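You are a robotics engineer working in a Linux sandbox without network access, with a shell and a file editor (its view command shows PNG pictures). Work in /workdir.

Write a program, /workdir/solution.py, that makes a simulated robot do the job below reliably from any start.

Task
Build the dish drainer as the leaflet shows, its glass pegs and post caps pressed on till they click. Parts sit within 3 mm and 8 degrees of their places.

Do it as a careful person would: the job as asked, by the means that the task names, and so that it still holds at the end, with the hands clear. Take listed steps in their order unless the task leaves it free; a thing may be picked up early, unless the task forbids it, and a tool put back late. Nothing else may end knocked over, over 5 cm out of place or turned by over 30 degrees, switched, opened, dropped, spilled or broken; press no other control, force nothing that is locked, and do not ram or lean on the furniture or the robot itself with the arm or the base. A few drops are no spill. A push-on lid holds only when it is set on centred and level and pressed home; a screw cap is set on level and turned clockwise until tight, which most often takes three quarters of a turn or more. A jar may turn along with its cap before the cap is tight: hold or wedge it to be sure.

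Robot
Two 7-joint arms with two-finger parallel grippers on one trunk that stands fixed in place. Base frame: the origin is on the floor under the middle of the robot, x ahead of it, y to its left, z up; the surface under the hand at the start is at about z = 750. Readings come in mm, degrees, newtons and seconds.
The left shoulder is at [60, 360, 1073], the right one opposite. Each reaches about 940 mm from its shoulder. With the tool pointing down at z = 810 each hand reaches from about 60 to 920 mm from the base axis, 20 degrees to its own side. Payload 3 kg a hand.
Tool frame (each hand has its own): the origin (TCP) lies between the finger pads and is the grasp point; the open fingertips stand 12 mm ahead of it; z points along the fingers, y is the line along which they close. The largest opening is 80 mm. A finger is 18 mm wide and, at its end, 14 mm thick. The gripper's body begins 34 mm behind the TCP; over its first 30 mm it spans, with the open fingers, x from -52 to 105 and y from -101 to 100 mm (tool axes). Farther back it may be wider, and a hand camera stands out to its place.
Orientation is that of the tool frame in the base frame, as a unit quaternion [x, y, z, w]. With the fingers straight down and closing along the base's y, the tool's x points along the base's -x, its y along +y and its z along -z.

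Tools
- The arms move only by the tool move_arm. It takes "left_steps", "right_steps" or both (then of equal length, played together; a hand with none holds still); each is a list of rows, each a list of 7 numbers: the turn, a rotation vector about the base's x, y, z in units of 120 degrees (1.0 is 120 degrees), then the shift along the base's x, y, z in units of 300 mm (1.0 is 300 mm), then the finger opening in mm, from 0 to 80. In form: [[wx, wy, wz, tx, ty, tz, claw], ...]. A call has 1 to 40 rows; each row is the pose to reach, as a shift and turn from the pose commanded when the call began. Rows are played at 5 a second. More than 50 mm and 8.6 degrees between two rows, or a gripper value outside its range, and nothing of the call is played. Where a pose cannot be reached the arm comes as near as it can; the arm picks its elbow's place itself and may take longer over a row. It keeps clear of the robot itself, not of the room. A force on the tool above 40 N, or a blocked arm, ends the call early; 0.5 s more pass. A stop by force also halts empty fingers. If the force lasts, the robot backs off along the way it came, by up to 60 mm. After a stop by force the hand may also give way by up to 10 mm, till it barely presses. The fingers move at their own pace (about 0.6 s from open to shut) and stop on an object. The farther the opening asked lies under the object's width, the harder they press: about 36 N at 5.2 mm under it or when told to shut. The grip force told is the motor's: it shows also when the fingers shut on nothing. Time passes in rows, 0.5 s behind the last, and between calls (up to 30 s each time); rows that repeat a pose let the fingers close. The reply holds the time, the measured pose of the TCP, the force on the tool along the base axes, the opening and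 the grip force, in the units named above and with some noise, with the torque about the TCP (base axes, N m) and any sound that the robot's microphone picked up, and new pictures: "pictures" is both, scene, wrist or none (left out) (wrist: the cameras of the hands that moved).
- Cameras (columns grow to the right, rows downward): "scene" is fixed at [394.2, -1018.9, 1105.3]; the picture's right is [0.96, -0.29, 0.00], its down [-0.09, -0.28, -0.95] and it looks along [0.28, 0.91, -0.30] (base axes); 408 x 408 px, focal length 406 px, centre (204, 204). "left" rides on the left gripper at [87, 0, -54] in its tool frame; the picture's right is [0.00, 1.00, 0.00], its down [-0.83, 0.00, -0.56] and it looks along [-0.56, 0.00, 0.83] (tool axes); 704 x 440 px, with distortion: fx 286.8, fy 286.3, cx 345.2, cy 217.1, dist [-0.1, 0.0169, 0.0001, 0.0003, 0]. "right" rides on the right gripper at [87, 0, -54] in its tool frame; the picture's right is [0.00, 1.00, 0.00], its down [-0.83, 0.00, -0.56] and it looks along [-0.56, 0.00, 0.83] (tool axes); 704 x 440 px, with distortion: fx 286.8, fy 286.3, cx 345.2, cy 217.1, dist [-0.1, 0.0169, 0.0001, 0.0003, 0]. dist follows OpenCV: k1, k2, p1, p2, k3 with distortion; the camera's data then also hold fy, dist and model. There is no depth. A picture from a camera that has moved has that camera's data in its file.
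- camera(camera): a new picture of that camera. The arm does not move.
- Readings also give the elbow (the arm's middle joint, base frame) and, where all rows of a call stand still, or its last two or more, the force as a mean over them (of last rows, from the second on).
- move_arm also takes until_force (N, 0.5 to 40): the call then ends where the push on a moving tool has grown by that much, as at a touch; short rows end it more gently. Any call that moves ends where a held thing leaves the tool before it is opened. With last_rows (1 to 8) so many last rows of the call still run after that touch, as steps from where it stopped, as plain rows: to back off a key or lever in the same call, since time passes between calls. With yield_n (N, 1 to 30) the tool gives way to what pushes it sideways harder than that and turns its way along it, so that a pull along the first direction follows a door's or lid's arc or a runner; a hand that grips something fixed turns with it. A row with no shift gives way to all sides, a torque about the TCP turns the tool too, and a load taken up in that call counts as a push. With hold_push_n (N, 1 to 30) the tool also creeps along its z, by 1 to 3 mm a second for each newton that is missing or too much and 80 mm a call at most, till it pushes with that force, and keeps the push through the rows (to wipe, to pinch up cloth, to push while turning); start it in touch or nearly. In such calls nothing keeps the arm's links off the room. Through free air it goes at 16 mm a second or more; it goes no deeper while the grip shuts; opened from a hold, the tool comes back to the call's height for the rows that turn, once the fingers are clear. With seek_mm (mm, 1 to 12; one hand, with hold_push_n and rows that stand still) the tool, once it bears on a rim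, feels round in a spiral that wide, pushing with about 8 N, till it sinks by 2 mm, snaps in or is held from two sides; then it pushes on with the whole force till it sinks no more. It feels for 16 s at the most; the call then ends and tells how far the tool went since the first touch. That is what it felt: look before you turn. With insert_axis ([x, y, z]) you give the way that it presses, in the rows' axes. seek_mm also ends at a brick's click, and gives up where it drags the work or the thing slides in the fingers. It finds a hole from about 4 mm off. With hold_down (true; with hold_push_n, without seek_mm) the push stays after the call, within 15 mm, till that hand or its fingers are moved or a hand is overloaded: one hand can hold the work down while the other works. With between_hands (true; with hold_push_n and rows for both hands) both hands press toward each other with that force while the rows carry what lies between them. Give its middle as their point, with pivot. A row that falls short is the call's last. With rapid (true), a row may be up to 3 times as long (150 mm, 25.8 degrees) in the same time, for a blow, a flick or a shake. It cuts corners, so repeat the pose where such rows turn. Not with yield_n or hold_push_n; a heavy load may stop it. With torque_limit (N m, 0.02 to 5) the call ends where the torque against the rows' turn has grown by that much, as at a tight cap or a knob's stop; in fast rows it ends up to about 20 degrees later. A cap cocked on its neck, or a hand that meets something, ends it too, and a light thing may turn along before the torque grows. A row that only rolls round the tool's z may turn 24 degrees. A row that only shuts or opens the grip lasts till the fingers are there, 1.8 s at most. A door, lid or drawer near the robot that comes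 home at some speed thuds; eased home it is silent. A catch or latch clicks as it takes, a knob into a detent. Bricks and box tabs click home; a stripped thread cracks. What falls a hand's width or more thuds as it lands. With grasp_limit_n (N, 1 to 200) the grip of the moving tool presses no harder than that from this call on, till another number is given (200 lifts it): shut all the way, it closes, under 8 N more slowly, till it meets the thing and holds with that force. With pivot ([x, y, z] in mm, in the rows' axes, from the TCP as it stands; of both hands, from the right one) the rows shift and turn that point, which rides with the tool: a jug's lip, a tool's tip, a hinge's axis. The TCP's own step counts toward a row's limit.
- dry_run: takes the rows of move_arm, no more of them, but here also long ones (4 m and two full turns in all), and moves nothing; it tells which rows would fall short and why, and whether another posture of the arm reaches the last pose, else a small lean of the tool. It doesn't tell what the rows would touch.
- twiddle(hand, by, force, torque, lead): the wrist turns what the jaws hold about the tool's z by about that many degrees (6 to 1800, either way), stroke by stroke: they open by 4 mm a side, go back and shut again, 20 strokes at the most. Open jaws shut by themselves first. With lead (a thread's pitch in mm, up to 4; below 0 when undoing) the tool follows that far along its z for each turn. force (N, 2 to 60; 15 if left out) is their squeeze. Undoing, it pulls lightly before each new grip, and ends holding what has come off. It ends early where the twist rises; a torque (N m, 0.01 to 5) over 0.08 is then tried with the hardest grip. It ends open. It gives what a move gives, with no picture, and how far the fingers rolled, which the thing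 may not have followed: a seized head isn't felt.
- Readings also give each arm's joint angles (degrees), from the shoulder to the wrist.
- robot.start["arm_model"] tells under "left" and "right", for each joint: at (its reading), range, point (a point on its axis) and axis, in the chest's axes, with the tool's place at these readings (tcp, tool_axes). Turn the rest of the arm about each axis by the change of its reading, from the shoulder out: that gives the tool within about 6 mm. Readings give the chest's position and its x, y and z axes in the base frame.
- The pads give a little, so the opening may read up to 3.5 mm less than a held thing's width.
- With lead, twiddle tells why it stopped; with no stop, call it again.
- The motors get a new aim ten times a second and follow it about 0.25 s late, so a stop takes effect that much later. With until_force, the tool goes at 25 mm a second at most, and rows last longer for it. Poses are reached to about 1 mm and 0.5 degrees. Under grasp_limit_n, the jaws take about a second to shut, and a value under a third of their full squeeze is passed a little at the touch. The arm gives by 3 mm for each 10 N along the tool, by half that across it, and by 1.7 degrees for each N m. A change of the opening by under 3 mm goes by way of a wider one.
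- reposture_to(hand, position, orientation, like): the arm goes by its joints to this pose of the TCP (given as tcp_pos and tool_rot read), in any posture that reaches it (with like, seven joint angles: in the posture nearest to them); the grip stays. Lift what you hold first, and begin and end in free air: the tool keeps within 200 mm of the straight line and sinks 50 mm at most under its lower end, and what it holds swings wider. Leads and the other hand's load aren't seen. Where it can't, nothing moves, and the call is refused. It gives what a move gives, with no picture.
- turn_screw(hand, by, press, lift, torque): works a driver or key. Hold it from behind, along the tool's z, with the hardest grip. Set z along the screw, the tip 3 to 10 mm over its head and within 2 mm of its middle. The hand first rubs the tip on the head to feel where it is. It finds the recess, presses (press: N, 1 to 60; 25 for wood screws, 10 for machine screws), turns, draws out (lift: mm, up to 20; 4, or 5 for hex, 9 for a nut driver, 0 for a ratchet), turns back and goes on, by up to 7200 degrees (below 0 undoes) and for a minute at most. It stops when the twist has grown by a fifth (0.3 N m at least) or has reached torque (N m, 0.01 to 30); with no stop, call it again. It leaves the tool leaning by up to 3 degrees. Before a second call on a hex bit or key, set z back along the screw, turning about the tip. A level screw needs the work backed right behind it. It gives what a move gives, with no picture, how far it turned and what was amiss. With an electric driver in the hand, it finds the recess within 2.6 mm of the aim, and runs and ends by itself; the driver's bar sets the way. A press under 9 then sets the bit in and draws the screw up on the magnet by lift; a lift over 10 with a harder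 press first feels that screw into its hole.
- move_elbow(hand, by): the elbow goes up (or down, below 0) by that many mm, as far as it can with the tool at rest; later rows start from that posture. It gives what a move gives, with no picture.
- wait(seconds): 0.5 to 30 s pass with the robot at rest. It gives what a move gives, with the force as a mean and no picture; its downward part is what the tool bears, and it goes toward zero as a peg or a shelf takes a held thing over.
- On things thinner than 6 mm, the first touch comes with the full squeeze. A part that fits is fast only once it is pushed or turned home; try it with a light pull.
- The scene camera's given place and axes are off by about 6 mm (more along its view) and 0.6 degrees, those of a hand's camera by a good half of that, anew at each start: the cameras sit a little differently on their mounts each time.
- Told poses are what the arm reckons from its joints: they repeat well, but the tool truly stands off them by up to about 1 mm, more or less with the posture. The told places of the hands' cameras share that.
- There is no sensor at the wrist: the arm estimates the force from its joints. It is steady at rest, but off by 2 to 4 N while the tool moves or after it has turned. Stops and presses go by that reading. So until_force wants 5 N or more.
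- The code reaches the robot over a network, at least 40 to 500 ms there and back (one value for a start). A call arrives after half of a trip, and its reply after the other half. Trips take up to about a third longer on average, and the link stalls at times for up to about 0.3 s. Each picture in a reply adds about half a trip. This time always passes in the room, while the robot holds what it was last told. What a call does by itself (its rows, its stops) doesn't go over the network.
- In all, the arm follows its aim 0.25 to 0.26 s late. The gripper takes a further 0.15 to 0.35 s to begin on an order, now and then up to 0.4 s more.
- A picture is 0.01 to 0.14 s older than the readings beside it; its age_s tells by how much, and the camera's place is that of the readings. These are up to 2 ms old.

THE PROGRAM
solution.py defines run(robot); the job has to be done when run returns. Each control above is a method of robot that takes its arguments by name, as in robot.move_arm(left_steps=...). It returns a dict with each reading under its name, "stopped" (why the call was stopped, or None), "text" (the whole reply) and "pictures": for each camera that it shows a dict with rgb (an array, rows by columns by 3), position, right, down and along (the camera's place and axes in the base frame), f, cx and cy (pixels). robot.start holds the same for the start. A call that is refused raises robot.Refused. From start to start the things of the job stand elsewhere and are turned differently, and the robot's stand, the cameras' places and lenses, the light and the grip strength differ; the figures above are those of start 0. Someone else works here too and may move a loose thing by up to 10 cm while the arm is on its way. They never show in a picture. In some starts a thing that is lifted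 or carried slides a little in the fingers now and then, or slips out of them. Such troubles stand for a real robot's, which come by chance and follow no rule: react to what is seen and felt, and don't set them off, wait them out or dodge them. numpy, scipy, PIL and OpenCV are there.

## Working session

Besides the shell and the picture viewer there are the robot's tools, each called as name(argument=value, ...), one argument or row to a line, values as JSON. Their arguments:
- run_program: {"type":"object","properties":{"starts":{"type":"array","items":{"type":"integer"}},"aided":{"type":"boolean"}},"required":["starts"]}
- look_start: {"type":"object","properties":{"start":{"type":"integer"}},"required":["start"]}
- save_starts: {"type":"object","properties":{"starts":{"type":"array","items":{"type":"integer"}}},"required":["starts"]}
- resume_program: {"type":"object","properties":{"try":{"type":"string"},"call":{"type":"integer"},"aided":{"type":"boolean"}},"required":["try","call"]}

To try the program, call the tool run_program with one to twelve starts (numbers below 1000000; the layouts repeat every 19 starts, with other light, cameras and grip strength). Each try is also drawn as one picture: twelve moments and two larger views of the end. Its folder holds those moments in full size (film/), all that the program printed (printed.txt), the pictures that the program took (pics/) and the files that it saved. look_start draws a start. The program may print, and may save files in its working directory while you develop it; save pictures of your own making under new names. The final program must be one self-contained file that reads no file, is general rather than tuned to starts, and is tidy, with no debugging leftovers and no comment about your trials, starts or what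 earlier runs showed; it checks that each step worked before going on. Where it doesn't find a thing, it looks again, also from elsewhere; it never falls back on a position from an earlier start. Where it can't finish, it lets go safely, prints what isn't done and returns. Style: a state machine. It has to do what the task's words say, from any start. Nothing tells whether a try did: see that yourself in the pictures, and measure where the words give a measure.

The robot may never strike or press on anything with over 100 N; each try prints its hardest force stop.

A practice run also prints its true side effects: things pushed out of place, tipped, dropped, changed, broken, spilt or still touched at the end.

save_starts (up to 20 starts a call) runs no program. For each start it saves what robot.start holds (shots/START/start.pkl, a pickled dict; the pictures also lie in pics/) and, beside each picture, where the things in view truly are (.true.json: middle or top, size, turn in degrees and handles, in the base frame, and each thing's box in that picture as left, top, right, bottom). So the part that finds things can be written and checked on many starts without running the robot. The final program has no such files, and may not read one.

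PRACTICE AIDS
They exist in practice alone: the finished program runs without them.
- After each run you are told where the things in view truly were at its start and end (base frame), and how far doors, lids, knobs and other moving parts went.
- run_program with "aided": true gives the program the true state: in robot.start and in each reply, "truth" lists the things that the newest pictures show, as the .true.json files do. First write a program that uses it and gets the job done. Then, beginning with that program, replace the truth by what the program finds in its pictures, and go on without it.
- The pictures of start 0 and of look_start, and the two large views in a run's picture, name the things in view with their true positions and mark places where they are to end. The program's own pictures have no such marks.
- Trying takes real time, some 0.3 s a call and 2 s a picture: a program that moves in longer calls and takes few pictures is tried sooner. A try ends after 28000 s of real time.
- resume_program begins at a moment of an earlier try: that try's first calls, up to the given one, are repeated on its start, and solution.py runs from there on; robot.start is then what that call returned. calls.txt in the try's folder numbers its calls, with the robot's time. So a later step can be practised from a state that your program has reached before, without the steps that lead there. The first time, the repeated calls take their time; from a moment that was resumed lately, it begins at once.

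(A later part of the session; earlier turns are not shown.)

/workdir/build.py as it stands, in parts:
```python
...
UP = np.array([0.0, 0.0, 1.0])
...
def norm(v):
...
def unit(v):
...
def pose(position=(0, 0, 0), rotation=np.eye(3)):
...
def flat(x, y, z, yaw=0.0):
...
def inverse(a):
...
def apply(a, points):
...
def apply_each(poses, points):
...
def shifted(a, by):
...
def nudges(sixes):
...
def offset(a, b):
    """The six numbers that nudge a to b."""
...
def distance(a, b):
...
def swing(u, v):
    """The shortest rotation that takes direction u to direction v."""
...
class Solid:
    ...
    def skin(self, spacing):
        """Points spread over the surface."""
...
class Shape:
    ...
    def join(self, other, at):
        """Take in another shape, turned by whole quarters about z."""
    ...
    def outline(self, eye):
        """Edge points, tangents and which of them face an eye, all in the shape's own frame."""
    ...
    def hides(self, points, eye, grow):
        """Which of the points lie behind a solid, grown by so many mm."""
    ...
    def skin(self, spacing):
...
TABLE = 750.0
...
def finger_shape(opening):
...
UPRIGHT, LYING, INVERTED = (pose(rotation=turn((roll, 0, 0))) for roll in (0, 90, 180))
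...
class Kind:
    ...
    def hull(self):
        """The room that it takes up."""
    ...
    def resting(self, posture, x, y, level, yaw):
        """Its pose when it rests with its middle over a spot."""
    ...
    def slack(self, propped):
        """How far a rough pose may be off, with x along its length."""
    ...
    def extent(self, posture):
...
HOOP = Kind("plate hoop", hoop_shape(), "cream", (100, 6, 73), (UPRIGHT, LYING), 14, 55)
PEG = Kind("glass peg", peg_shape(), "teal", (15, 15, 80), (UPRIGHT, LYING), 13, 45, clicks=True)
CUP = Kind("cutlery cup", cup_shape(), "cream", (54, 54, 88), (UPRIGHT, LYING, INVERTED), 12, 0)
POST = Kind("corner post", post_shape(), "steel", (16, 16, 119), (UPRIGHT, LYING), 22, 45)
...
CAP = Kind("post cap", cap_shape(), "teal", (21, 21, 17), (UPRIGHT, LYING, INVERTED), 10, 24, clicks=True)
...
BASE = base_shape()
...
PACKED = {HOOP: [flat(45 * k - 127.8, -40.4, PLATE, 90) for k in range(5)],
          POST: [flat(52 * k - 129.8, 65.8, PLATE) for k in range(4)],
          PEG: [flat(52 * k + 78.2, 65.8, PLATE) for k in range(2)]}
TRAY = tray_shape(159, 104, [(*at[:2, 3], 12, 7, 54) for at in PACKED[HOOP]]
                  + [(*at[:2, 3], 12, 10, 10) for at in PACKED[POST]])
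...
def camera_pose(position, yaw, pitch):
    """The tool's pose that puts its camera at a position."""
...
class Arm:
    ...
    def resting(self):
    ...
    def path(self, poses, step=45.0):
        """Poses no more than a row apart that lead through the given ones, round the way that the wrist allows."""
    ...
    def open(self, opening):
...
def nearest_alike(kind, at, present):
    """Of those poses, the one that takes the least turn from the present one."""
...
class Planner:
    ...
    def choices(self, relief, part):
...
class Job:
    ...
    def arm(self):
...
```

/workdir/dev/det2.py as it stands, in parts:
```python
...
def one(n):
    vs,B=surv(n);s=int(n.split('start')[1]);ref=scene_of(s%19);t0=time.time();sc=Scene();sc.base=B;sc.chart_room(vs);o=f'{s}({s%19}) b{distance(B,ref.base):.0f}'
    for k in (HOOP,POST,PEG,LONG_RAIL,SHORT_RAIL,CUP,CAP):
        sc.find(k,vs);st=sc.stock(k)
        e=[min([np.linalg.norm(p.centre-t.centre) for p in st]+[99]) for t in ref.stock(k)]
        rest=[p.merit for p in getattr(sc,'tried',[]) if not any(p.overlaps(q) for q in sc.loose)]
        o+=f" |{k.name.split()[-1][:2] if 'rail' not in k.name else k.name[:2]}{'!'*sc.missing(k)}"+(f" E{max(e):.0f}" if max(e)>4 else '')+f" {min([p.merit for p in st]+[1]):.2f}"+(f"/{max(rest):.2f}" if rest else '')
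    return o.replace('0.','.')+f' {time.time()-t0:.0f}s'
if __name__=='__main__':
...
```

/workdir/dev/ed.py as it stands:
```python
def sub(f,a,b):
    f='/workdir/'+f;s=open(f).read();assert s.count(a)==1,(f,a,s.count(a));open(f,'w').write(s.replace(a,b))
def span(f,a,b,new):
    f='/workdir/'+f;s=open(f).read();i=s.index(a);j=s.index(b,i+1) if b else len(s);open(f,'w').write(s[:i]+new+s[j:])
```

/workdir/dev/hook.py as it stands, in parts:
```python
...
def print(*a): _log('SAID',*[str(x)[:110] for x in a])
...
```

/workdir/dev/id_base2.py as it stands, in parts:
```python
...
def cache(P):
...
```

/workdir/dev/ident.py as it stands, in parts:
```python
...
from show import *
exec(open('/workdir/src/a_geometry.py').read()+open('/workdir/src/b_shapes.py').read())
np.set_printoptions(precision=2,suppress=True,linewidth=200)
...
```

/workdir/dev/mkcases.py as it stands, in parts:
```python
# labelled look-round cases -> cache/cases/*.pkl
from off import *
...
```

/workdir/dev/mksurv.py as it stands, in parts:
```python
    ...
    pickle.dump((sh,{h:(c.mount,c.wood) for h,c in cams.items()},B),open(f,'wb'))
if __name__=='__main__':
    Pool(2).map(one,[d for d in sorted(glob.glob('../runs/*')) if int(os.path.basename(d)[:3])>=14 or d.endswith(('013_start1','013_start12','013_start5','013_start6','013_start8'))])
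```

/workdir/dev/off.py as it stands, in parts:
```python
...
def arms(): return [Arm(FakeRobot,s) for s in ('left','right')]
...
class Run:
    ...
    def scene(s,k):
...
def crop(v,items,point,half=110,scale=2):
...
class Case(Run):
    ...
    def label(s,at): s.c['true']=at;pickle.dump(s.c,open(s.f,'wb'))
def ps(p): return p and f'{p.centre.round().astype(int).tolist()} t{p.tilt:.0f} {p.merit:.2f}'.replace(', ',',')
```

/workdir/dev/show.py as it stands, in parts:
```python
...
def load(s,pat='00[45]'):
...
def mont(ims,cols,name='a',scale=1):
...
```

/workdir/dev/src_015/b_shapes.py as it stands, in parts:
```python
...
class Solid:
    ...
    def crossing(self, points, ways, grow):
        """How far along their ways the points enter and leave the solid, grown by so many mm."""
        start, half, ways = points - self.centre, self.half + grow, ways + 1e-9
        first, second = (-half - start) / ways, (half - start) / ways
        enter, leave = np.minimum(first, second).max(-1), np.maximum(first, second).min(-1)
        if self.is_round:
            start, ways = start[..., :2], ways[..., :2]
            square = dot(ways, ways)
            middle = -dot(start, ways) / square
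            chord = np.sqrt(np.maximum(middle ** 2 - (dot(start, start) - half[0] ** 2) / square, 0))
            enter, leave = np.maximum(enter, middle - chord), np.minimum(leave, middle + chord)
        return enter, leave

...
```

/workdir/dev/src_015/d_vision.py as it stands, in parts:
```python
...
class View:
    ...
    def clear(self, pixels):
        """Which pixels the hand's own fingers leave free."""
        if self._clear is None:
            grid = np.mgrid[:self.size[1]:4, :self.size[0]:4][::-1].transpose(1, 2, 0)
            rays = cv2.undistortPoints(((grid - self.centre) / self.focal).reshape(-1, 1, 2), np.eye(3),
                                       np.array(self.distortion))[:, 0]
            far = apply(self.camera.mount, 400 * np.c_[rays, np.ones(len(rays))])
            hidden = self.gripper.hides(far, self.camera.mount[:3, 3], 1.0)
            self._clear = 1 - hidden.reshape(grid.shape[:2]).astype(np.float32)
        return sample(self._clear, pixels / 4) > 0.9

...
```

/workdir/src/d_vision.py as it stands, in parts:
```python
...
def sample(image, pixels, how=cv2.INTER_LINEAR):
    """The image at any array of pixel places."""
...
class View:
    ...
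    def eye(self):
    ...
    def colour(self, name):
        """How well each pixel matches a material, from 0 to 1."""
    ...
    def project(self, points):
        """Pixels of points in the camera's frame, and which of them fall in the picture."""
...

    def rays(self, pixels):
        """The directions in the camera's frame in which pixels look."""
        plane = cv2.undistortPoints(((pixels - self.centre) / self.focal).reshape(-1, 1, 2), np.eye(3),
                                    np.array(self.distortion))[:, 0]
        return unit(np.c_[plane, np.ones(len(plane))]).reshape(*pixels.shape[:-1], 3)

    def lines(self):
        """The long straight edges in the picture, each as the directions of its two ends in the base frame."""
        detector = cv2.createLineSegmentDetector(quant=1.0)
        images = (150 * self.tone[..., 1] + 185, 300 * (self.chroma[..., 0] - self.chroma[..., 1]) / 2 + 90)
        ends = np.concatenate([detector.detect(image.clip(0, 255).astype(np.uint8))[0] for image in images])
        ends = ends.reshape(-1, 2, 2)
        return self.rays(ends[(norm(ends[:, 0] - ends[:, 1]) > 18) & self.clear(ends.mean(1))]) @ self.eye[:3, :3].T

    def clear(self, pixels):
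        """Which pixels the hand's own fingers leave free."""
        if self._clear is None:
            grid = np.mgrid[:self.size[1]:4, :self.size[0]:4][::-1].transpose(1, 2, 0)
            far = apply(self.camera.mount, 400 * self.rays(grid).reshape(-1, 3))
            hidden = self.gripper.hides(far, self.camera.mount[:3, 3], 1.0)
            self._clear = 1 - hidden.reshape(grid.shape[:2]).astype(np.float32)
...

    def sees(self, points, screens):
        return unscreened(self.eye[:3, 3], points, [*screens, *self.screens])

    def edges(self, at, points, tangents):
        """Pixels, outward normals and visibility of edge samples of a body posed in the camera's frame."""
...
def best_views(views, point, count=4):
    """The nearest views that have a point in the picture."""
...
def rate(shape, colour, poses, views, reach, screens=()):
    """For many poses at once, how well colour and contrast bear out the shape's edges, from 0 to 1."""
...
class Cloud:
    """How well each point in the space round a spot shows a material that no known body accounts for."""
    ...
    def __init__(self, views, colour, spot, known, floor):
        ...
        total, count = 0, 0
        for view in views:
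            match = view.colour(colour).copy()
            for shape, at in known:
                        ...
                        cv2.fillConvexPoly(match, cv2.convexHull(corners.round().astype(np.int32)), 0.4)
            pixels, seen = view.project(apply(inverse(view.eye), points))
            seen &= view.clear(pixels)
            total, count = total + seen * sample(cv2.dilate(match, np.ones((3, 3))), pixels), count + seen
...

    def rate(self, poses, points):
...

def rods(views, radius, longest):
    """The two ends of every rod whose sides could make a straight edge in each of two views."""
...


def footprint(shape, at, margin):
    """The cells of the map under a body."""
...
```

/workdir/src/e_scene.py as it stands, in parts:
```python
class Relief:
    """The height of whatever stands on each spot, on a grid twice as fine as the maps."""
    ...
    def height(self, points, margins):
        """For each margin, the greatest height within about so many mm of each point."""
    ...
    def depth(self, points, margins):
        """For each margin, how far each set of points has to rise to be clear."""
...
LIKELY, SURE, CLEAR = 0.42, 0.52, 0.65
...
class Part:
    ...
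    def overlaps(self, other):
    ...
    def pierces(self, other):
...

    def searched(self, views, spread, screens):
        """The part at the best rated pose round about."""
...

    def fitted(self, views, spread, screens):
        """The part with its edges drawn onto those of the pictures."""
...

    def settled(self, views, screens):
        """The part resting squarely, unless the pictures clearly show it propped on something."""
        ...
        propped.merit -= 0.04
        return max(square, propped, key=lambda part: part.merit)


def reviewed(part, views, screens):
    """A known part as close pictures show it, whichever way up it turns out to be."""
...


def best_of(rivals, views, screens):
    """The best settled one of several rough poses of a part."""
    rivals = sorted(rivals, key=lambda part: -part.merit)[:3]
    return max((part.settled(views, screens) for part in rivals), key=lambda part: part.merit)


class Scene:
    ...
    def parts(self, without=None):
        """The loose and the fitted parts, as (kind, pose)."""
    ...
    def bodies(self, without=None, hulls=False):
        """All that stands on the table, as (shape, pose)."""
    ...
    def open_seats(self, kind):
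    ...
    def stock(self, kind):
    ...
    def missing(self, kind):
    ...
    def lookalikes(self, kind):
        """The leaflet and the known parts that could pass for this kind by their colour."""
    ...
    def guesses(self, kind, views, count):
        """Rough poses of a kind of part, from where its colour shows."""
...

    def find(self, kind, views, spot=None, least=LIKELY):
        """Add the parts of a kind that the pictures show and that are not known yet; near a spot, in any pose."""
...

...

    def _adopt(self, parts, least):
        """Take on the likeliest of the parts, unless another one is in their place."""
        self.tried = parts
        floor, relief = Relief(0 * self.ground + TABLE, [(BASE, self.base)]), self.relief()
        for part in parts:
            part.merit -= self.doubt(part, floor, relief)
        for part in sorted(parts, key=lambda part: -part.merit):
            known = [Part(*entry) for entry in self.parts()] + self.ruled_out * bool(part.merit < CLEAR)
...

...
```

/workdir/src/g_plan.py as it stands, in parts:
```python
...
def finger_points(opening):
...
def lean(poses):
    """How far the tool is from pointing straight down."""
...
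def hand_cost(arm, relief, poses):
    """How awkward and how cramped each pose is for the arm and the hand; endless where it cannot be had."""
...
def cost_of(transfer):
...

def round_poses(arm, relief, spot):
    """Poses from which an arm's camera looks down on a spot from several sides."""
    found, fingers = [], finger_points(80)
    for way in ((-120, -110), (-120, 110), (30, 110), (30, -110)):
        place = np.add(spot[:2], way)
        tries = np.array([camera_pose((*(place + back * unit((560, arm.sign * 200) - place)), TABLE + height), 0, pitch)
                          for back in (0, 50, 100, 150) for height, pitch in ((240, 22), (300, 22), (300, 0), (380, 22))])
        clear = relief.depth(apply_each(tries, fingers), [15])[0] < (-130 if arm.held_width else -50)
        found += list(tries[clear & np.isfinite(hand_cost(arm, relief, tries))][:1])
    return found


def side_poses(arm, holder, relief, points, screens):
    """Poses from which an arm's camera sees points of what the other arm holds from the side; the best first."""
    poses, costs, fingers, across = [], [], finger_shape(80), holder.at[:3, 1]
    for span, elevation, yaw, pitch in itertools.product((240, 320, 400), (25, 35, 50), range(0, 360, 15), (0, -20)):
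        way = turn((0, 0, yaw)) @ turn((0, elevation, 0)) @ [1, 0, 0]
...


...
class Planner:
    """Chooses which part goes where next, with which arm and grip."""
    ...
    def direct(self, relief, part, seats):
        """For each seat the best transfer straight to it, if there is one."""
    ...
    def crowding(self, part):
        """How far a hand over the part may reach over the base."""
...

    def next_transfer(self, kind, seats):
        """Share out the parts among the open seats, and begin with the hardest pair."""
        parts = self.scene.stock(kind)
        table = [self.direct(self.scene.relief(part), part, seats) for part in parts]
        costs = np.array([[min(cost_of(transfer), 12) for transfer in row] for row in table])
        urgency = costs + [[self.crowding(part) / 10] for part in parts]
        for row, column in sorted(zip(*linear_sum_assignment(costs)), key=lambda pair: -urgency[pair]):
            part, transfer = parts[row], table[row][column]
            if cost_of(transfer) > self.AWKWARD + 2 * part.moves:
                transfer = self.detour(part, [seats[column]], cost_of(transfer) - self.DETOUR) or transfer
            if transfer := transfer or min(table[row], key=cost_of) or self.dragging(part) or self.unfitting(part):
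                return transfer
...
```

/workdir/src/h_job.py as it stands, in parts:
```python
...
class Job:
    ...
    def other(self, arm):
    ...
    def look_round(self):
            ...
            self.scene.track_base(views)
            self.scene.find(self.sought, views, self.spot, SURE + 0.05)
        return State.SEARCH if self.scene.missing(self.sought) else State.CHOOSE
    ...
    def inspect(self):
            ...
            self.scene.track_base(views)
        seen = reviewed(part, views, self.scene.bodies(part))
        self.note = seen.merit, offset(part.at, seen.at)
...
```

```bash
cd /workdir/dev && export OMP_NUM_THREADS=1 && cat > e.py <<'E'
from ed import *
span('src/d_vision.py','    def lines(self)','    def clear(self','')
span('src/d_vision.py','    def rays(self','    def clear(self','')
sub('src/d_vision.py','''            far = apply(self.camera.mount, 400 * self.rays(grid).reshape(-1, 3))
''','''            rays = cv2.undistortPoints(((grid - self.centre) / self.focal).reshape(-1, 1, 2), np.eye(3),
                                       np.array(self.distortion))[:, 0]
            far = apply(self.camera.mount, 400 * np.c_[rays, np.ones(len(rays))])
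''')
span('src/d_vision.py','def rods(','def footprint(','')
sub('src/d_vision.py','''    def sees(self''','''    def covered(self, bodies, widest=np.inf):
        """The pixels that the solids of some bodies cover, leaving out those that are too wide."""
        mask = np.zeros(self.light.shape, np.float32)
        for shape, at in bodies:
            for solid in shape.solids:
                corners, inside = self.project(apply(inverse(self.eye) @ at, solid.skin(20)))
                if inside.any() and 2 * min(solid.half[:2]) < widest:
                    cv2.fillConvexPoly(mask, cv2.convexHull(corners.round().astype(np.int32)), 1)
        return mask

    def sees(self''')
span('src/d_vision.py','''            match = view.colour(colour).copy()''','''            pixels, seen = view.project(apply(inverse(view.eye), points))
            seen &= view.clear''','''            match = np.where(view.covered(known), np.float32(0.4), view.colour(colour))
''')
span('src/e_scene.py','def reviewed(','def best_of','')
sub('src/e_scene.py','''    def settled(self''','''    def slid(self, views, screens):
        """A thin round part at the best rated place along its own axis, either way round."""
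        if self.kind not in (POST, PEG) or self.tilt < 20:
            return self
        steps = [(0, 0, along, flip, 0, 0) for along in sorted(range(-46, 47, 2), key=abs) for flip in (0, 180)]
        poses = self.at @ self.kind.middle @ nudges(np.array(steps)) @ inverse(self.kind.middle)
        merits = rate(self.kind.shape, self.kind.colour, poses, best_views(views, self.centre), 3, screens)
        return Part(self.kind, poses[merits.argmax()])

    def refined(self, views, spread, screens):
        """The part as the pictures show it, from a rough pose."""
        rough = self.searched(views, spread, screens)
        slid = rough.slid(views, screens)
        return (rough if slid is rough else slid.searched(views, spread, screens)).fitted(views, spread, screens)

    def levelled(self, relief):
        """The part in the nearest square posture, resting on what is under it."""
        up, middle = self.at[2, :3], self.kind.middle
        square = up * (np.abs(up) == np.abs(up).max())
        if self.kind.is_round:
            square = up * ((0, 0, 1) if abs(up[2]) > 0.7 else (1, 1, 0))
        at = self.at @ middle @ pose(rotation=swing(square, up)) @ inverse(middle)
        return Part(self.kind, shifted(at, relief.depth(apply(at, self.kind.shape.skin(5)), [0])[0] * UP))

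    def settled(self''')
span('src/e_scene.py','    def find(self','    def _adopt','''    def find(self, kind, views, spot=None, least=LIKELY, reach=np.inf):
        """Add the parts of a kind that the pictures show and that are not known yet; near a spot, in any pose."""
        screens, found = self.bodies(), []
        packed = [Part(kind, at @ place) for shape, at in self.trays if shape is TRAY for place in PACKED.get(kind, ())]
        self._adopt([part.fitted(views, (2, 2, 0.3, 0, 0, 1), screens) for part in packed], SURE)
        if not self.missing(kind):
            return
        rough = [Part(kind, at).searched(views, kind.slack(False), screens)
                 for at in self.guesses(kind, views, self.missing(kind) + 5)
                 if spot is None or norm(at[:2, 3] - spot[:2]) < reach]
        rough.sort(key=lambda part: -part.merit)
        while rough and len(found) < self.missing(kind) + 2:
            rivals = [part for part in rough if norm(part.centre - rough[0].centre) < 15]
            found.append(best_of(rivals, views, screens))
            rough = [part for part in rough if part not in rivals]
        found = self.weighed(found, views)
        doubtful = [part.centre for part in found[:self.missing(kind)] if part.merit < CLEAR]
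        if spot is not None:
            doubtful = [spot] + [centre for centre in doubtful if norm((centre - spot)[:2]) > 130]
        for centre in doubtful:
            found += self.tumbled(kind, best_views(views, centre, 6), centre)
        self._adopt(found, least)

    def tumbled(self, kind, views, spot):
        """Parts that may have come to rest near a spot."""
        known = self.lookalikes(kind) + [(BASE, self.base)] * (kind.colour == "green")
        cloud = Cloud(views, kind.trace, spot, known, Relief(self.ground, [(BASE, self.base), *self.leaflet]))
        poses = cloud.poses(kind.shape, 10) + [self.base @ seat for seat in self.open_seats(kind)]
        poses += self.standing(kind, views, spot) if kind is POST else []
        screens, relief = self.bodies(), self.relief()
        found = self.weighed([Part(kind, at).refined(views, kind.slack(True), screens) for at in poses], views)
        level = [part.levelled(relief).refined(views, kind.slack(False), screens) for part in found[:3]]
        return found + self.weighed(level, views)

    def standing(self, kind, views, spot):
        """Upright poses near a spot, by their edges alone: upright steel takes the colour of what it stands on."""
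        places = np.mgrid[-100:101:2.5, -100:101:2.5].reshape(2, -1).T
        places, found = spot[:2] + places[np.argsort(norm(places))], []
        levels = self.relief().height(places, [4])[0]
        poses = nudges(np.c_[places, levels, np.zeros((len(places), 3))][levels < TABLE + 25])
        merits = np.concatenate([rate(kind.shape.sketch, None, some, views, 3) for some in np.array_split(poses, 10)])
        poses = poses[np.argsort(-merits)]
        while len(poses) and len(found) < 8:
            found.append(poses[0])
            poses = poses[norm((poses - poses[0])[:, :2, 3]) > 20]
        return found

    def weighed(self, parts, views):
        """The parts, the likeliest first, with less merit where they float, sink in or run through another part."""
        floor, relief = Relief(0 * self.ground + TABLE, [(BASE, self.base)]), self.relief()
        others = [Part(*entry) for entry in self.parts()]
        clutter = cache(lambda view: cv2.dilate(view.covered(self.bodies(), widest=80), np.ones((5, 5))))
        for part in parts:
            afloat = -relief.depth(apply(part.at, part.kind.hull.skin(5)), [2.5])[0]
            sunk = floor.height(part.centre, [0])[0] - part.centre[2] + min(part.kind.size) / 2
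            crossed = any(part.pierces(other) or other.pierces(part) for other in others)
            part.merit -= 0.02 * max(afloat - 4, 0) + 0.04 * max(sunk - 3, 0) + 0.15 * crossed
            if part.kind is POST:
                part.merit -= 0.5 * max(part.share_on(clutter, views) - 0.3, 0)
        return sorted(parts, key=lambda part: -part.merit)

    def reviewed(self, part, views):
        """A known part as close pictures show it, whichever way up it turns out to be."""
        kind, rest = part.kind, copy.copy(self)
        rest.loose = [other for other in self.loose if other is not part]
        screens, spread = rest.bodies(), kind.slack(part.tilt % 90 > 1)
        rivals = [part.fitted(views, spread, screens), part.searched(views, spread, screens).settled(views, screens)]
        if kind in (CAP, CUP) and likeliest(rivals).merit < 0.85:
            level = part.centre[2] - kind.extent(part.at)[2] / 2
            rough = [Part(kind, kind.resting(posture, *part.centre[:2], level, yaw)) for posture in kind.postures
                     for yaw in (range(0, 360, 45) if posture is LYING else [0])]
            rivals.append(best_of([one.searched(views, kind.slack(False), screens) for one in rough], views, screens))
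        if kind in (POST, PEG) and part.tilt > 20:
            rivals = rest.weighed([*rivals, part.refined(views, spread, screens)], views)
            if rivals[0].merit < 0.8 and len(views) > 1:
                rivals += [one for one in rest.tumbled(kind, views, part.centre) if norm(one.centre - part.centre) < 60]
        return likeliest(rivals)

''')
span('src/e_scene.py','''        floor, relief = Relief(0 * self.ground + TABLE, [(BASE, self.base)]), self.relief()
        for part in parts:
            part.merit -= self.doubt''','''        for part in sorted(parts''','')
sub('src/e_scene.py','''    def searched(self''','''    def share_on(self, mask_of, views):
        """The share of its outline that falls on a mask, over the views."""
        shares = [np.zeros(1)]
        for view in best_views(views, self.centre):
            at = inverse(view.eye) @ self.at
            pixels, seen = view.project(apply(at, self.kind.shape.outline(inverse(at)[:3, 3])[0]))
            shares.append(sample(mask_of(view), pixels)[seen & view.clear(pixels)])
        return np.concatenate(shares).mean()

    def searched(self''')
sub('src/e_scene.py','''def best_of(''','''def likeliest(parts):
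    return max(parts, key=lambda part: part.merit)


def best_of(''')
sub('src/e_scene.py','max((part.settled(views, screens) for part in rivals), key=lambda part: part.merit)','likeliest(part.settled(views, screens) for part in rivals)')
sub('src/e_scene.py','max(square, propped, key=lambda part: part.merit)','likeliest([square, propped])')
sub('src/h_job.py','reviewed(part, views, self.scene.bodies(part))','self.scene.reviewed(part, views)')
sub('src/h_job.py','self.spot, SURE + 0.05)','self.spot, SURE + 0.05, reach=260)')
E
python e.py; cat > lab.py <<'E'
from off import *
TR={'104_100':(648,259,809),'106_415':(524,161,758),'106_463':(540,121,758),'101_38':(603,193,771),'103_11':(646,151,796),'104_25':(568,221,766),'110_34':(614,24,790),'110_149':(612,-30,772)}
for n,c in TR.items():C=Case('015_'+n);C.label(pose(c)@inverse(C.kind.middle))
E
python lab.py; cat > cases.py <<'E'
from off import *
from multiprocessing import Pool
def one(n):
    C=Case(n);t0=time.time();L=list(C.sc.loose);C.sc.find(C.kind,C.vs,C.spot,.57,260);new=[p for p in C.sc.loose if p not in L]
    p=new[0] if new else None;e=norm(p.centre-C.true.centre) if p and C.true else 99
    ph=max([q for q in C.sc.tried if not C.true or norm(q.centre-C.true.centre)>30 and not any(q.overlaps(Part(*x)) for x in C.sc.parts())],key=lambda q:q.merit,default=None)
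    return f'{n[1:]} {C.kind.name[-4:]} '+(f'{p.merit:.2f}/{ph.merit if ph else 0:.2f} e{e:.0f}' if e<4 else f'BAD {ps(p)} true {ps(C.true)} ph {ps(ph)}')+f' {time.time()-t0:.0f}s'
N=[os.path.basename(f)[:-4] for f in sorted(glob.glob('cache/cases/*')) if not sys.argv[1:] or any(a in f or a in pickle.load(open(f,'rb'))['kind'] for a in sys.argv[1:])]
print(' | '.join(Pool(2).map(one,N,1)).replace('0.','.'))
E
time python cases.py
```

```text
15_100_107 hoop .86/.37 e0 11s | 15_100_115 hoop .89/.45 e0 5s | 15_100_26 hoop .78/.35 e0 10s | 15_101_137  peg .89/.00 e0 5s | 15_101_196 rail .91/.04 e0 4s | 15_101_224  cap .85/.00 e0 3s | 15_101_38 hoop .85/.29 e1 7s | 15_102_39 hoop .81/.35 e0 8s | 15_102_51  peg .83/.15 e0 6s | 15_102_74  cup .94/.21 e0 6s | 15_102_91 post .68/.40 e1 10s | 15_103_11 hoop .81/.44 e1 8s | 15_103_116 rail .92/.32 e0 4s | 15_103_40  peg .85/.17 e0 7s | 15_103_67 post .83/.63 e2 7s | 15_104_100 post BAD None true [648,259,809] t0 .00 ph [641,433,757] t111 .46 8s | 15_104_25 hoop .85/.30 e1 9s | 15_104_53 hoop .84/.32 e0 6s | 15_104_83  peg .83/.36 e0 7s | 15_105_132  cap .78/.00 e0 4s | 15_105_15 hoop .77/.38 e0 7s | 15_105_52  peg .89/.38 e0 6s | 15_106_132 hoop BAD [690,172,780] t17 .65 true [682,171,797] t5 .00 ph [916,371,841] t152 .46 9s | 15_106_16 rail .86/.40 e0 7s | 15_106_215 hoop .74/.62 e0 9s | 15_106_241  peg .86/.00 e1 7s | 15_106_271  peg .62/.40 e0 6s | 15_106_371  cup .82/.27 e0 6s | 15_106_392 post .73/.55 e1 11s | 15_106_415 post .58/.28 e3 10s | 15_106_431 post .86/.56 e0 10s | 15_106_456 post .70/.40 e1 16s | 15_106_463 post .74/.51 e1 14s | 15_106_51 hoop BAD None true [681,239,796] t0 .00 ph [700,183,801] t13 .36 6s | 15_107_59  peg BAD [685,292,774] t103 .76 true [686,287,769] t106 .00 ph [682,311,791] t23 .66 5s | 15_108_20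 hoop BAD None true [591,195,798] t22 .00 ph [658,6,783] t7 .43 7s | 15_108_79  peg .89/.38 e0 7s | 15_110_128 rail .91/.18 e0 5s | 15_110_149  cap BAD None true [612,-30,772] t0 .00 ph [610,-43,863] t0 .17 6s | 15_110_34 hoop .81/.45 e0 7s | 15_111_127  cap .79/.00 e0 3s | 15_111_16 hoop .88/.55 e0 6s | 15_111_58  cup .94/-.03 e0 5s
real	2m45.096s
user	5m18.889s
sys	0m4.305s
```

```bash
cd /workdir/dev && export OMP_NUM_THREADS=1 && cat > t.py <<'E'
from off import *
ims=[]
for n in '104_100 106_51 108_20 110_149 107_59 106_271'.split():
    C=Case('015_'+n);sc=C.sc;L=list(sc.loose);sc.find(C.kind,C.vs,C.spot,.57,260);sc.loose=L;b=min(sc.tried,key=lambda p:norm(p.centre-C.true.centre))
    t=C.true.fitted(C.vs,(2,2,2,2,2,2),sc.bodies());m=t.merit;sc.weighed([t],C.vs)
    print(n,ps(b),'true',round(m,2),ps(t),[k.name for k,a in sc.parts() if t.pierces(Part(k,a)) or Part(k,a).pierces(t)],[k.name for k,a in sc.parts() if t.overlaps(Part(k,a))],sc.missing(C.kind))
    ims+=[crop(v,[(C.kind.shape,t.at)],t.centre,85,1.4) for v in best_views(C.vs,t.centre)[:2]]
mont(ims,4)
E
python t.py
```

```text
104_100 [650,273,804] t166 0.48 true 0.65 [648,259,809] t0 0.65 [] [] 1
106_51 [678,182,798] t120 0.34 true 0.77 [681,239,796] t0 0.62 ['plate hoop'] ['plate hoop'] 1
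108_20 [603,188,798] t20 0.18 true 0.85 [591,195,798] t22 0.70 ['plate hoop'] [] 1
110_149 [614,-29,770] t0 0.57 true 0.56 [613,-30,771] t0 0.56 [] [] 1
107_59 [685,293,774] t103 0.65 true 0.78 [686,287,769] t106 0.78 [] [] 1
106_271 [694,-204,782] t91 0.62 true 0.85 [694,-204,782] t91 0.61 [] [] 1
```

View /workdir/view/a.png

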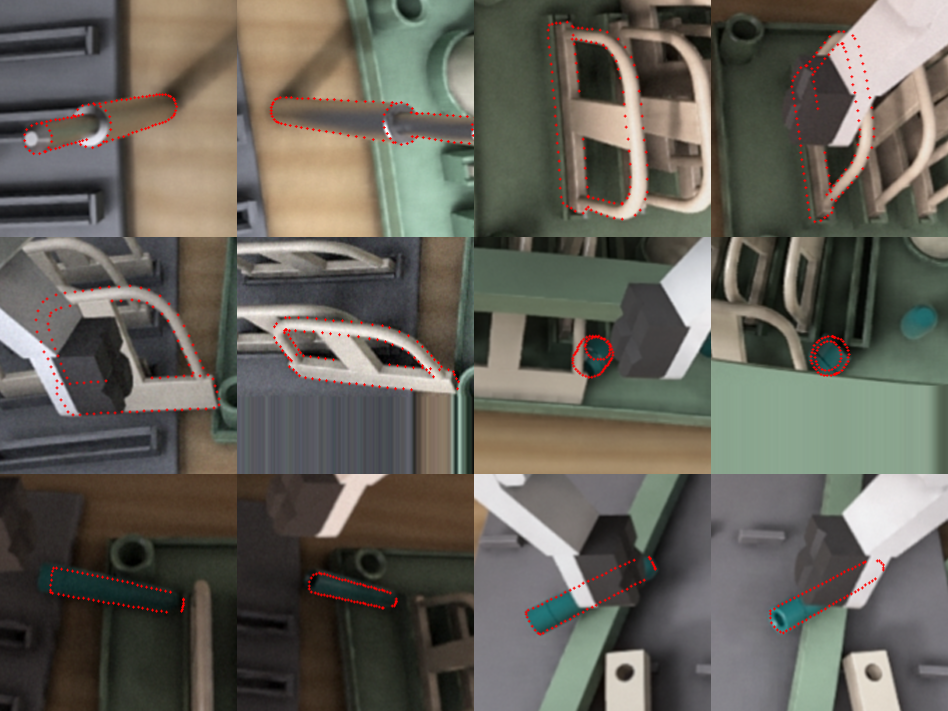

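```bash
cd /workdir/dev && export OMP_NUM_THREADS=1 && cat > e.py <<'E'
from ed import *
sub('src/b_shapes.py','self.half + grow, ways','np.maximum(self.half + grow, 0), ways')
span('src/e_scene.py','''        poses = poses[np.argsort(-merits)]''','    def weighed','''        while len(poses) and len(found) < 40:
            found.append(Part(kind, poses[merits.argmax()], merits.max()))
            apart = norm((poses - found[-1].at)[:, :2, 3]) > 15
            poses, merits = poses[apart], merits[apart]
        return [part.at for part in self.weighed(found, views)[:3]]

''')
span('src/g_plan.py','def round_poses','def side_poses','''def round_poses(arm, relief, spot):
    """Poses from which an arm's camera looks down on a spot from several sides, past its own fingers."""
    found, fingers = [], finger_points(80)
    for way in ((-110, -100), (-110, 100), (40, 100), (40, -100)):
        tries, corner = [], spot[:2] + way
        for back, height, raised in itertools.product((0, 50, 100, 150), (250, 310, 380), (0, 15)):
            place = corner + back * unit((560, arm.sign * 200) - corner)
            pitch = 22 - raised - np.degrees(np.arctan2(spot[0] - place[0], height - 20))
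            tries.append(camera_pose((*place, TABLE + height), 0, pitch))
        tries = np.array(tries)
        clear = relief.depth(apply_each(tries, fingers), [15])[0] < (-130 if arm.held_width else -40)
        found += list(tries[clear & np.isfinite(hand_cost(arm, relief, tries))][:1])
    return found


''')
E
python e.py; cat > t.py <<'E'
from off import *
ims=[]
for n in '108_20 106_51'.split():
    C=Case('015_'+n);sc=C.sc;K=C.kind
    cl=Cloud(C.vs,K.trace,C.spot,sc.lookalikes(K),Relief(sc.ground,[(BASE,sc.base),*sc.leaflet]));P=np.array(cl.poses(K.shape,10));pts=K.shape.skin(8)
    print(cl.rate(P,pts),cl.rate(C.true.at[None],pts),[ps(Part(K,a))[:-5] for a in P[:4]])
    for v in C.vs[1:3]:
        m=np.where(v.covered(sc.lookalikes(K)),.4,v.colour(K.trace));ims.append(crop(v,[],C.spot*[1,1,0]+[0,0,780],120,1));v.rgb=np.dstack([(m*255).astype(np.uint8)]*3);ims.append(crop(v,[],C.spot*[1,1,0]+[0,0,780],120,1))
mont(ims,4)
E
python t.py; python cases.py 104_100
```

```text
[0.54 0.53 0.5  0.54 0.48 0.53 0.52 0.56 0.51 0.46] [0.55] ['[593,188,791] t125', '[589,193,790] t8', '[586,188,799] t34', '[594,179,793] t104']
[0.58 0.5  0.55 0.49 0.47 0.5  0.43 0.45 0.46 0.51] [-0.05] ['[699,182,800] t14', '[700,183,800] t143', '[700,181,800] t14', '[682,181,803] t104']
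15_104_100 post BAD None true [648,259,809] t0 .00 ph [641,433,757] t111 .46 8s
```

View /workdir/view/a.png

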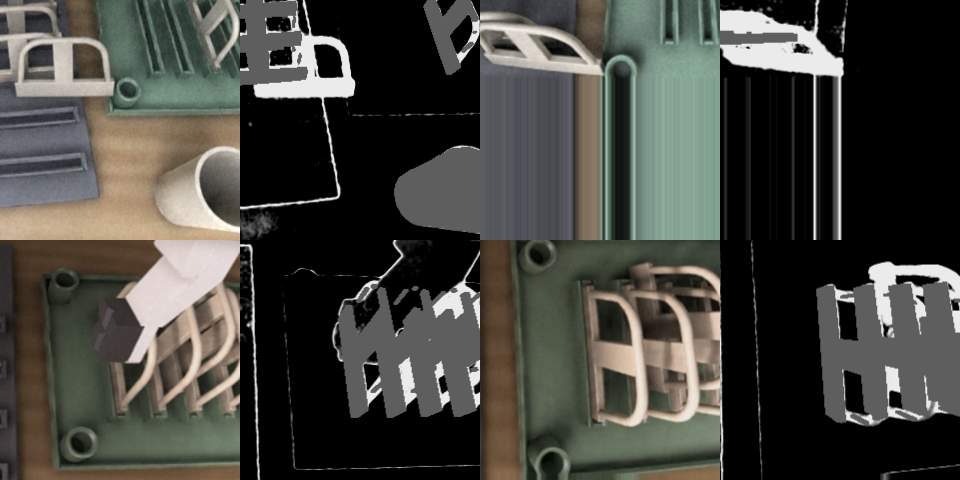

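```bash
cd /workdir/dev && export OMP_NUM_THREADS=1 && cat > e.py <<'E'
from ed import *
sub('src/d_vision.py','''                    cv2.fillConvexPoly(mask, cv2.convexHull(corners.round().astype(np.int32)), 1)
''','''                    cv2.fillConvexPoly(mask, cv2.convexHull(corners.round().astype(np.int32)), 1)
            rods = shape.edges[shape.edges[:, 15] > 0]
            points = apply(inverse(self.eye) @ at, rods[:, :3])
            for pixel, inside, radius in zip(*self.project(points), self.focal[0] * rods[:, 15] / norm(points)):
                if inside:
                    cv2.circle(mask, pixel.round().astype(int).tolist(), int(radius + 2), 1, -1)
''')
sub('src/e_scene.py','''        level = [part.levelled(relief).refined(views, kind.slack(False), screens) for part in found[:3]]
        return found + self.weighed(level, views)''','''        again = [part.refined(views, kind.slack(True), screens) for part in found[:4]]
        again += [part.levelled(relief).refined(views, kind.slack(False), screens) for part in found[:3]]
        return found + self.weighed(again, views)''')
E
python e.py; cat > t.py <<'E'
from off import *
C=Case('015_104_100');sc=C.sc
print([ps(Part(POST,a)) for a in sc.standing(POST,C.vs,C.spot)])
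P=np.array([flat(648+x,259+y,750) for x in(-1.5,0,1.5) for y in (-1.5,0,1.5)]);print(rate(POST.shape.sketch,None,P,C.vs,3),sc.relief().height(P[:1,:2,3],[4]))
p=Part(POST,P[4]);s=sc.bodies();print(ps(p.refined(C.vs,POST.slack(True),s)),ps(p.fitted(C.vs,POST.slack(False),s)))
E
python t.py; python cases.py 108_20 106_51
```

```text
['[648,260,810] t0 0.00', '[658,247,810] t0 0.00', '[651,275,810] t0 0.00']
[0.55 0.57 0.59 0.6  0.64 0.62 0.59 0.59 0.59] [[750.]]
[648,266,801] t155 0.47 [648,259,809] t0 0.65
15_106_51 hoop BAD None true [681,239,796] t0 .00 ph [700,183,801] t13 .51 7s | 15_108_20 hoop BAD None true [591,195,798] t22 .00 ph [645,10,778] t14 .55 8s
```

```bash
cd /workdir/dev && export OMP_NUM_THREADS=1 && cat > e.py <<'E'
from ed import *
sub('src/e_scene.py','''        poses += self.standing(kind, views, spot) if kind is POST else []
''','')
sub('src/e_scene.py','''        return found + self.weighed(again, views)''','''        if kind is POST:
            again += [part.fitted(views, kind.slack(False), screens) for part in self.standing(kind, views, spot)]
        return found + self.weighed(again, views)''')
sub('src/e_scene.py','[part.at for part in self.weighed(found, views)[:3]]','self.weighed(found, views)[:3]')
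sub('src/e_scene.py','Upright poses near a spot','Upright parts near a spot')
E
python e.py; cat > t.py <<'E'
from off import *
C=Case('015_108_20');sc=C.sc;K=HOOP;s=sc.bodies()
cl=Cloud(C.vs,K.trace,C.spot,sc.lookalikes(K),Relief(sc.ground,[(BASE,sc.base),*sc.leaflet]));P=np.array(cl.poses(K.shape,10))
for a in P[:6]:print(offset(nearest_alike(K,C.true.at,a)@K.middle,a@K.middle).round(),ps(Part(K,a).refined(C.vs,K.slack(True),s)))
print(rate(K.shape.sketch,'cream',[C.true.at],C.vs,4,s),cl.rate(np.array([C.true.at,*P]),K.shape.skin(8)))
C2=Case('015_106_51');sc=C2.sc;sc.find(K,C2.vs,C2.spot,.9,260);b=likeliest(p for p in sc.tried if abs(p.centre[0]-700)<5)
mont([crop(v,[(K.shape,b.at)],b.centre,85,1.4) for v in C2.vs],4)
E
python t.py
```

```text
[  13.   -1.   -9. -144.   17.  -79.] [591,189,787] t124 0.37
[ -5.   2.  -3. -11.  -0.   3.] [591,195,798] t22 0.85
[ -4.   3. -10. 167.  -4. -29.] [582,193,791] t152 0.39
[-13.   3. -10. 160.  -1.  18.] [581,192,797] t166 0.44
[  -9.   -5.   -6. -162.   30.   66.] [597,183,785] t127 0.45
[  10.   -0.  -16. -153.   -4.   26.] [591,195,796] t157 0.41
[0.83] [0.53 0.54 0.5  0.51 0.5  0.53 0.47 0.51 0.47 0.52 0.44]
```

View /workdir/view/a.png

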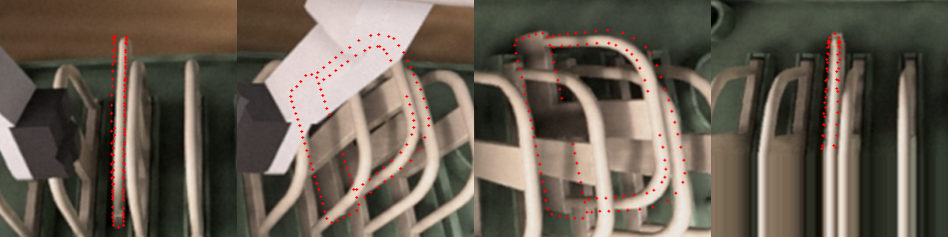

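```bash
cd /workdir/dev && export OMP_NUM_THREADS=1 && cat > e.py <<'E'
from ed import *
sub('src/e_scene.py','self.tumbled(kind, best_views(views, centre, 6), centre)','self.tumbled(kind, views, centre)')
sub('src/e_scene.py','''        known = self.lookalikes(kind) + [(BASE''','''        views = views if len(views) < 6 else best_views(views, spot, 6)
        known = self.lookalikes(kind) + [(BASE''')
span('src/g_plan.py','    def next_transfer','        for row, column in sorted','''    def next_transfer(self, kind, seats):
        """Share out the parts among the open seats. The hardest pair goes first; else the nearest part goes to the
        farthest seat, so that little is carried over other parts."""
        parts = sorted(self.scene.stock(kind), key=self.scene.off_base)
        seats = sorted(seats, key=lambda seat: -distance(self.scene.base @ seat, parts[-1].at))
        table = [self.direct(self.scene.relief(part), part, seats) for part in parts]
        costs = np.array([[min(cost_of(transfer), 12) for transfer in row] for row in table])
        rows, columns = np.indices(costs.shape)
        urgency = costs + [[self.crowding(part) / 10] for part in parts] - columns * (10 if kind is HOOP else 0.5)
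        costs = costs + 0.05 * (rows - columns) ** 2
''')
E
python e.py; rm cache/cases/015_106_{51,132,215,271}.pkl; cat > cases.py <<'E'
from off import *
from multiprocessing import Pool
def desc(t): return 'NONE' if not t else f"{t.arm.side[0]}{t.cost:.0f}w{t.width}/{t.opening:.0f} {lean(t.grasp):.0f}>{lean(t.goal@t.grip):.0f} "+('seat' if t.seat is not None else 'drag' if not t.width else ('T' if t.topples else '')+'LU'[int(Part(t.part.kind,t.goal).tilt<20)])
def one(n):
    C=Case(n);t0=time.time();L=list(C.sc.loose);f=f'cache/found_{n}.pkl'
    if 'plan' in sys.argv:
        at=pickle.load(open(f,'rb'))
        if at is None:return n+' unfound'
        p=Part(C.kind,at);C.sc.loose=[q for q in L if q.kind is not C.kind or 1]+[p];P=Planner(C.sc,arms());st=C.sc.stock;C.sc.stock=lambda k:[p] if k is C.kind else st(k)
        t=P.next_transfer(C.kind,C.sc.open_seats(C.kind));return f'{n[1:]} {C.kind.name[-4:]} t{p.tilt:.0f} {"" if not t or t.part is p else "UNFIT "}{desc(t)} {time.time()-t0:.0f}s'
    C.sc.find(C.kind,C.vs,C.spot,.57,260);new=[p for p in C.sc.loose if p not in L]
    p=new[0] if new else None;e=norm(p.centre-C.true.centre) if p and C.true else 99;pickle.dump(p and p.at,open(f,'wb'))
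    ph=max([q for q in C.sc.tried if not C.true or norm(q.centre-C.true.centre)>30 and not any(q.overlaps(Part(*x)) for x in C.sc.parts())],key=lambda q:q.merit,default=None)
    if e<4 and p.merit>.7 and p.merit>(ph.merit if ph else 0)+.2:return ''
    return f'{n[1:]} {C.kind.name[-4:]} '+(f'{p.merit:.2f}/{ph.merit if ph else 0:.2f} e{e:.0f}' if e<4 else f'BAD {ps(p)} true {ps(C.true)} ph {ps(ph)}')+f' {time.time()-t0:.0f}s'
if __name__=='__main__':
    A=[a for a in sys.argv[1:] if a!='plan']
    N=[os.path.basename(f)[:-4] for f in sorted(glob.glob('cache/cases/*')) if not A or any(a in f or a in pickle.load(open(f,'rb'))['kind'] for a in A)]
    print(len(N),' | '.join(filter(None,Pool(2).map(one,N,1))).replace('0.','.'))
E
python cases.py; python cases.py plan
```

```text
39 15_102_91 post .67/.40 e1 11s | 15_104_100 post .65/.46 e0 9s | 15_106_415 post .70/.35 e1 11s | 15_107_59  peg BAD [685,292,774] t104 .76 true [686,287,769] t106 .00 ph [590,59,788] t147 .44 6s | 15_110_149  cap .60/.29 e1 7s
39 15_100_107 hoop t108 l11w19/35 12>25 TL 21s | 15_100_115 hoop t90 l0w0/0 0>0 drag 22s | 15_100_26 hoop t46 NONE 1s | 15_101_137  peg t53 r3w13/29 23>30 seat 0s | 15_101_196 rail t1 r0w22/38 0>0 seat 0s | 15_101_224  cap t0 r0w21/37 0>0 seat 1s | 15_101_38 hoop t86 NONE 1s | 15_102_39 hoop t8 l3w6/22 0>0 seat 0s | 15_102_51  peg t92 l2w13/29 62>30 U 2s | 15_102_74  cup t0 l0w54/70 0>0 seat 0s | 15_102_91 post t90 r7w16/32 0>1 L 15s | 15_103_11 hoop t0 l0w6/22 0>0 seat 0s | 15_103_116 rail t0 r0w22/38 0>0 seat 0s | 15_103_40  peg t1 l1w13/29 0>0 seat 0s | 15_103_67 post t90 l8w16/32 0>1 L 14s | 15_104_100 post t0 l0w9/25 0>0 seat 0s | 15_104_25 hoop t104 NONE 1s | 15_104_53 hoop t90 r12w19/35 15>15 L 13s | 15_104_83  peg t1 l0w13/29 1>0 seat 0s | 15_105_132  cap t0 r1w21/37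 0>0 seat 1s | 15_105_15 hoop t0 r2w6/22 0>0 seat 0s | 15_105_52  peg t0 l0w13/29 0>0 seat 0s | 15_106_16 rail t0 l1w22/38 0>0 seat 0s | 15_106_241  peg t85 l10w13/29 5>1 L 15s | 15_106_371  cup t89 r3w54/70 44>45 U 3s | 15_106_392 post t90 l8w9/25 0>0 L 17s | 15_106_415 post t90 l3w9/25 45>45 U 3s | 15_106_431 post t90 l3w9/18 30>60 U 3s | 15_106_456 post t89 l4w16/32 29>60 U 1s | 15_106_463 post t90 r0w0/0 0>0 drag 3s | 15_107_59  peg t104 l8w14/30 1>15 L 17s | 15_108_20 hoop t22 r6w6/38 6>0 seat 0s | 15_108_79  peg t0 r0w13/29 0>0 seat 0s | 15_110_128 rail t4 r4w22/38 19>15 seat 0s | 15_110_149  cap t82 NONE 4s | 15_110_34 hoop t39 l0w0/0 0>0 drag 3s | 15_111_127  cap t0 r5w21/37 30>30 seat 0s | 15_111_16 hoop t90 l3w19/28 50>40 U 0s | 15_111_58  cup t0 l0w54/70 0>0 seat 0s
```

```bash
cd /workdir/dev && export OMP_NUM_THREADS=1 && cat > t.py <<'E'
from off import *
import off
from cases import desc
B=off.brushes
def clearance(part,tool,opening):
    rim = apply(part.at, part.kind.shape.outline(apply(inverse(part.at), part.centre + 1e4 * UP))[0]);back=inverse(tool)
    return max([g for g in (-3,-2,-1,0,1,2,3,4) if not finger_shape(opening).hides(apply(back, rim), apply(back, part.centre - 1e4 * UP), g).any()]+[-4])
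for n in '100_26 101_38 104_25 110_34 100_115'.split():
    C=Case('015_'+n);p=Part(HOOP,pickle.load(open(f'cache/found_015_{n}.pkl','rb')));sc=C.sc;sc.loose.append(p);P=Planner(sc,arms());off.brushes=lambda*a:False
    ch=sorted(P.choices(sc.relief(p),p),key=cost_of);print(n,len(ch),[(c.arm.side[0],round(float(c.cost),1),c.width,c.opening,c.grip[:3,3].round().astype(int).tolist(),round(float(lean(c.grasp))),clearance(p,c.grasp,c.opening)) for c in ch[:5]])
E
python t.py | tr -d "'" | sed 's/, /,/g'
```

```text
100_26 6 [(l,1.0,19,35,[0,0,56],1,-4),(l,1.2,19,35,[0,0,56],6,-4),(l,2.1,19,35,[0,0,56],14,-4),(l,2.3,19,35,[0,0,56],19,-4),(l,2.6,19,35,[0,0,56],6,-4)]
101_38 0 []
104_25 0 []
110_34 0 []
100_115 5 [(l,4.5,19,35,[0,12,56],25,1),(l,5.1,19,35,[0,11,42],15,4),(l,5.1,19,35,[0,11,42],15,4),(l,5.3,19,35,[0,12,56],30,1),(l,6.9,19,35,[0,12,56],25,1)]
```

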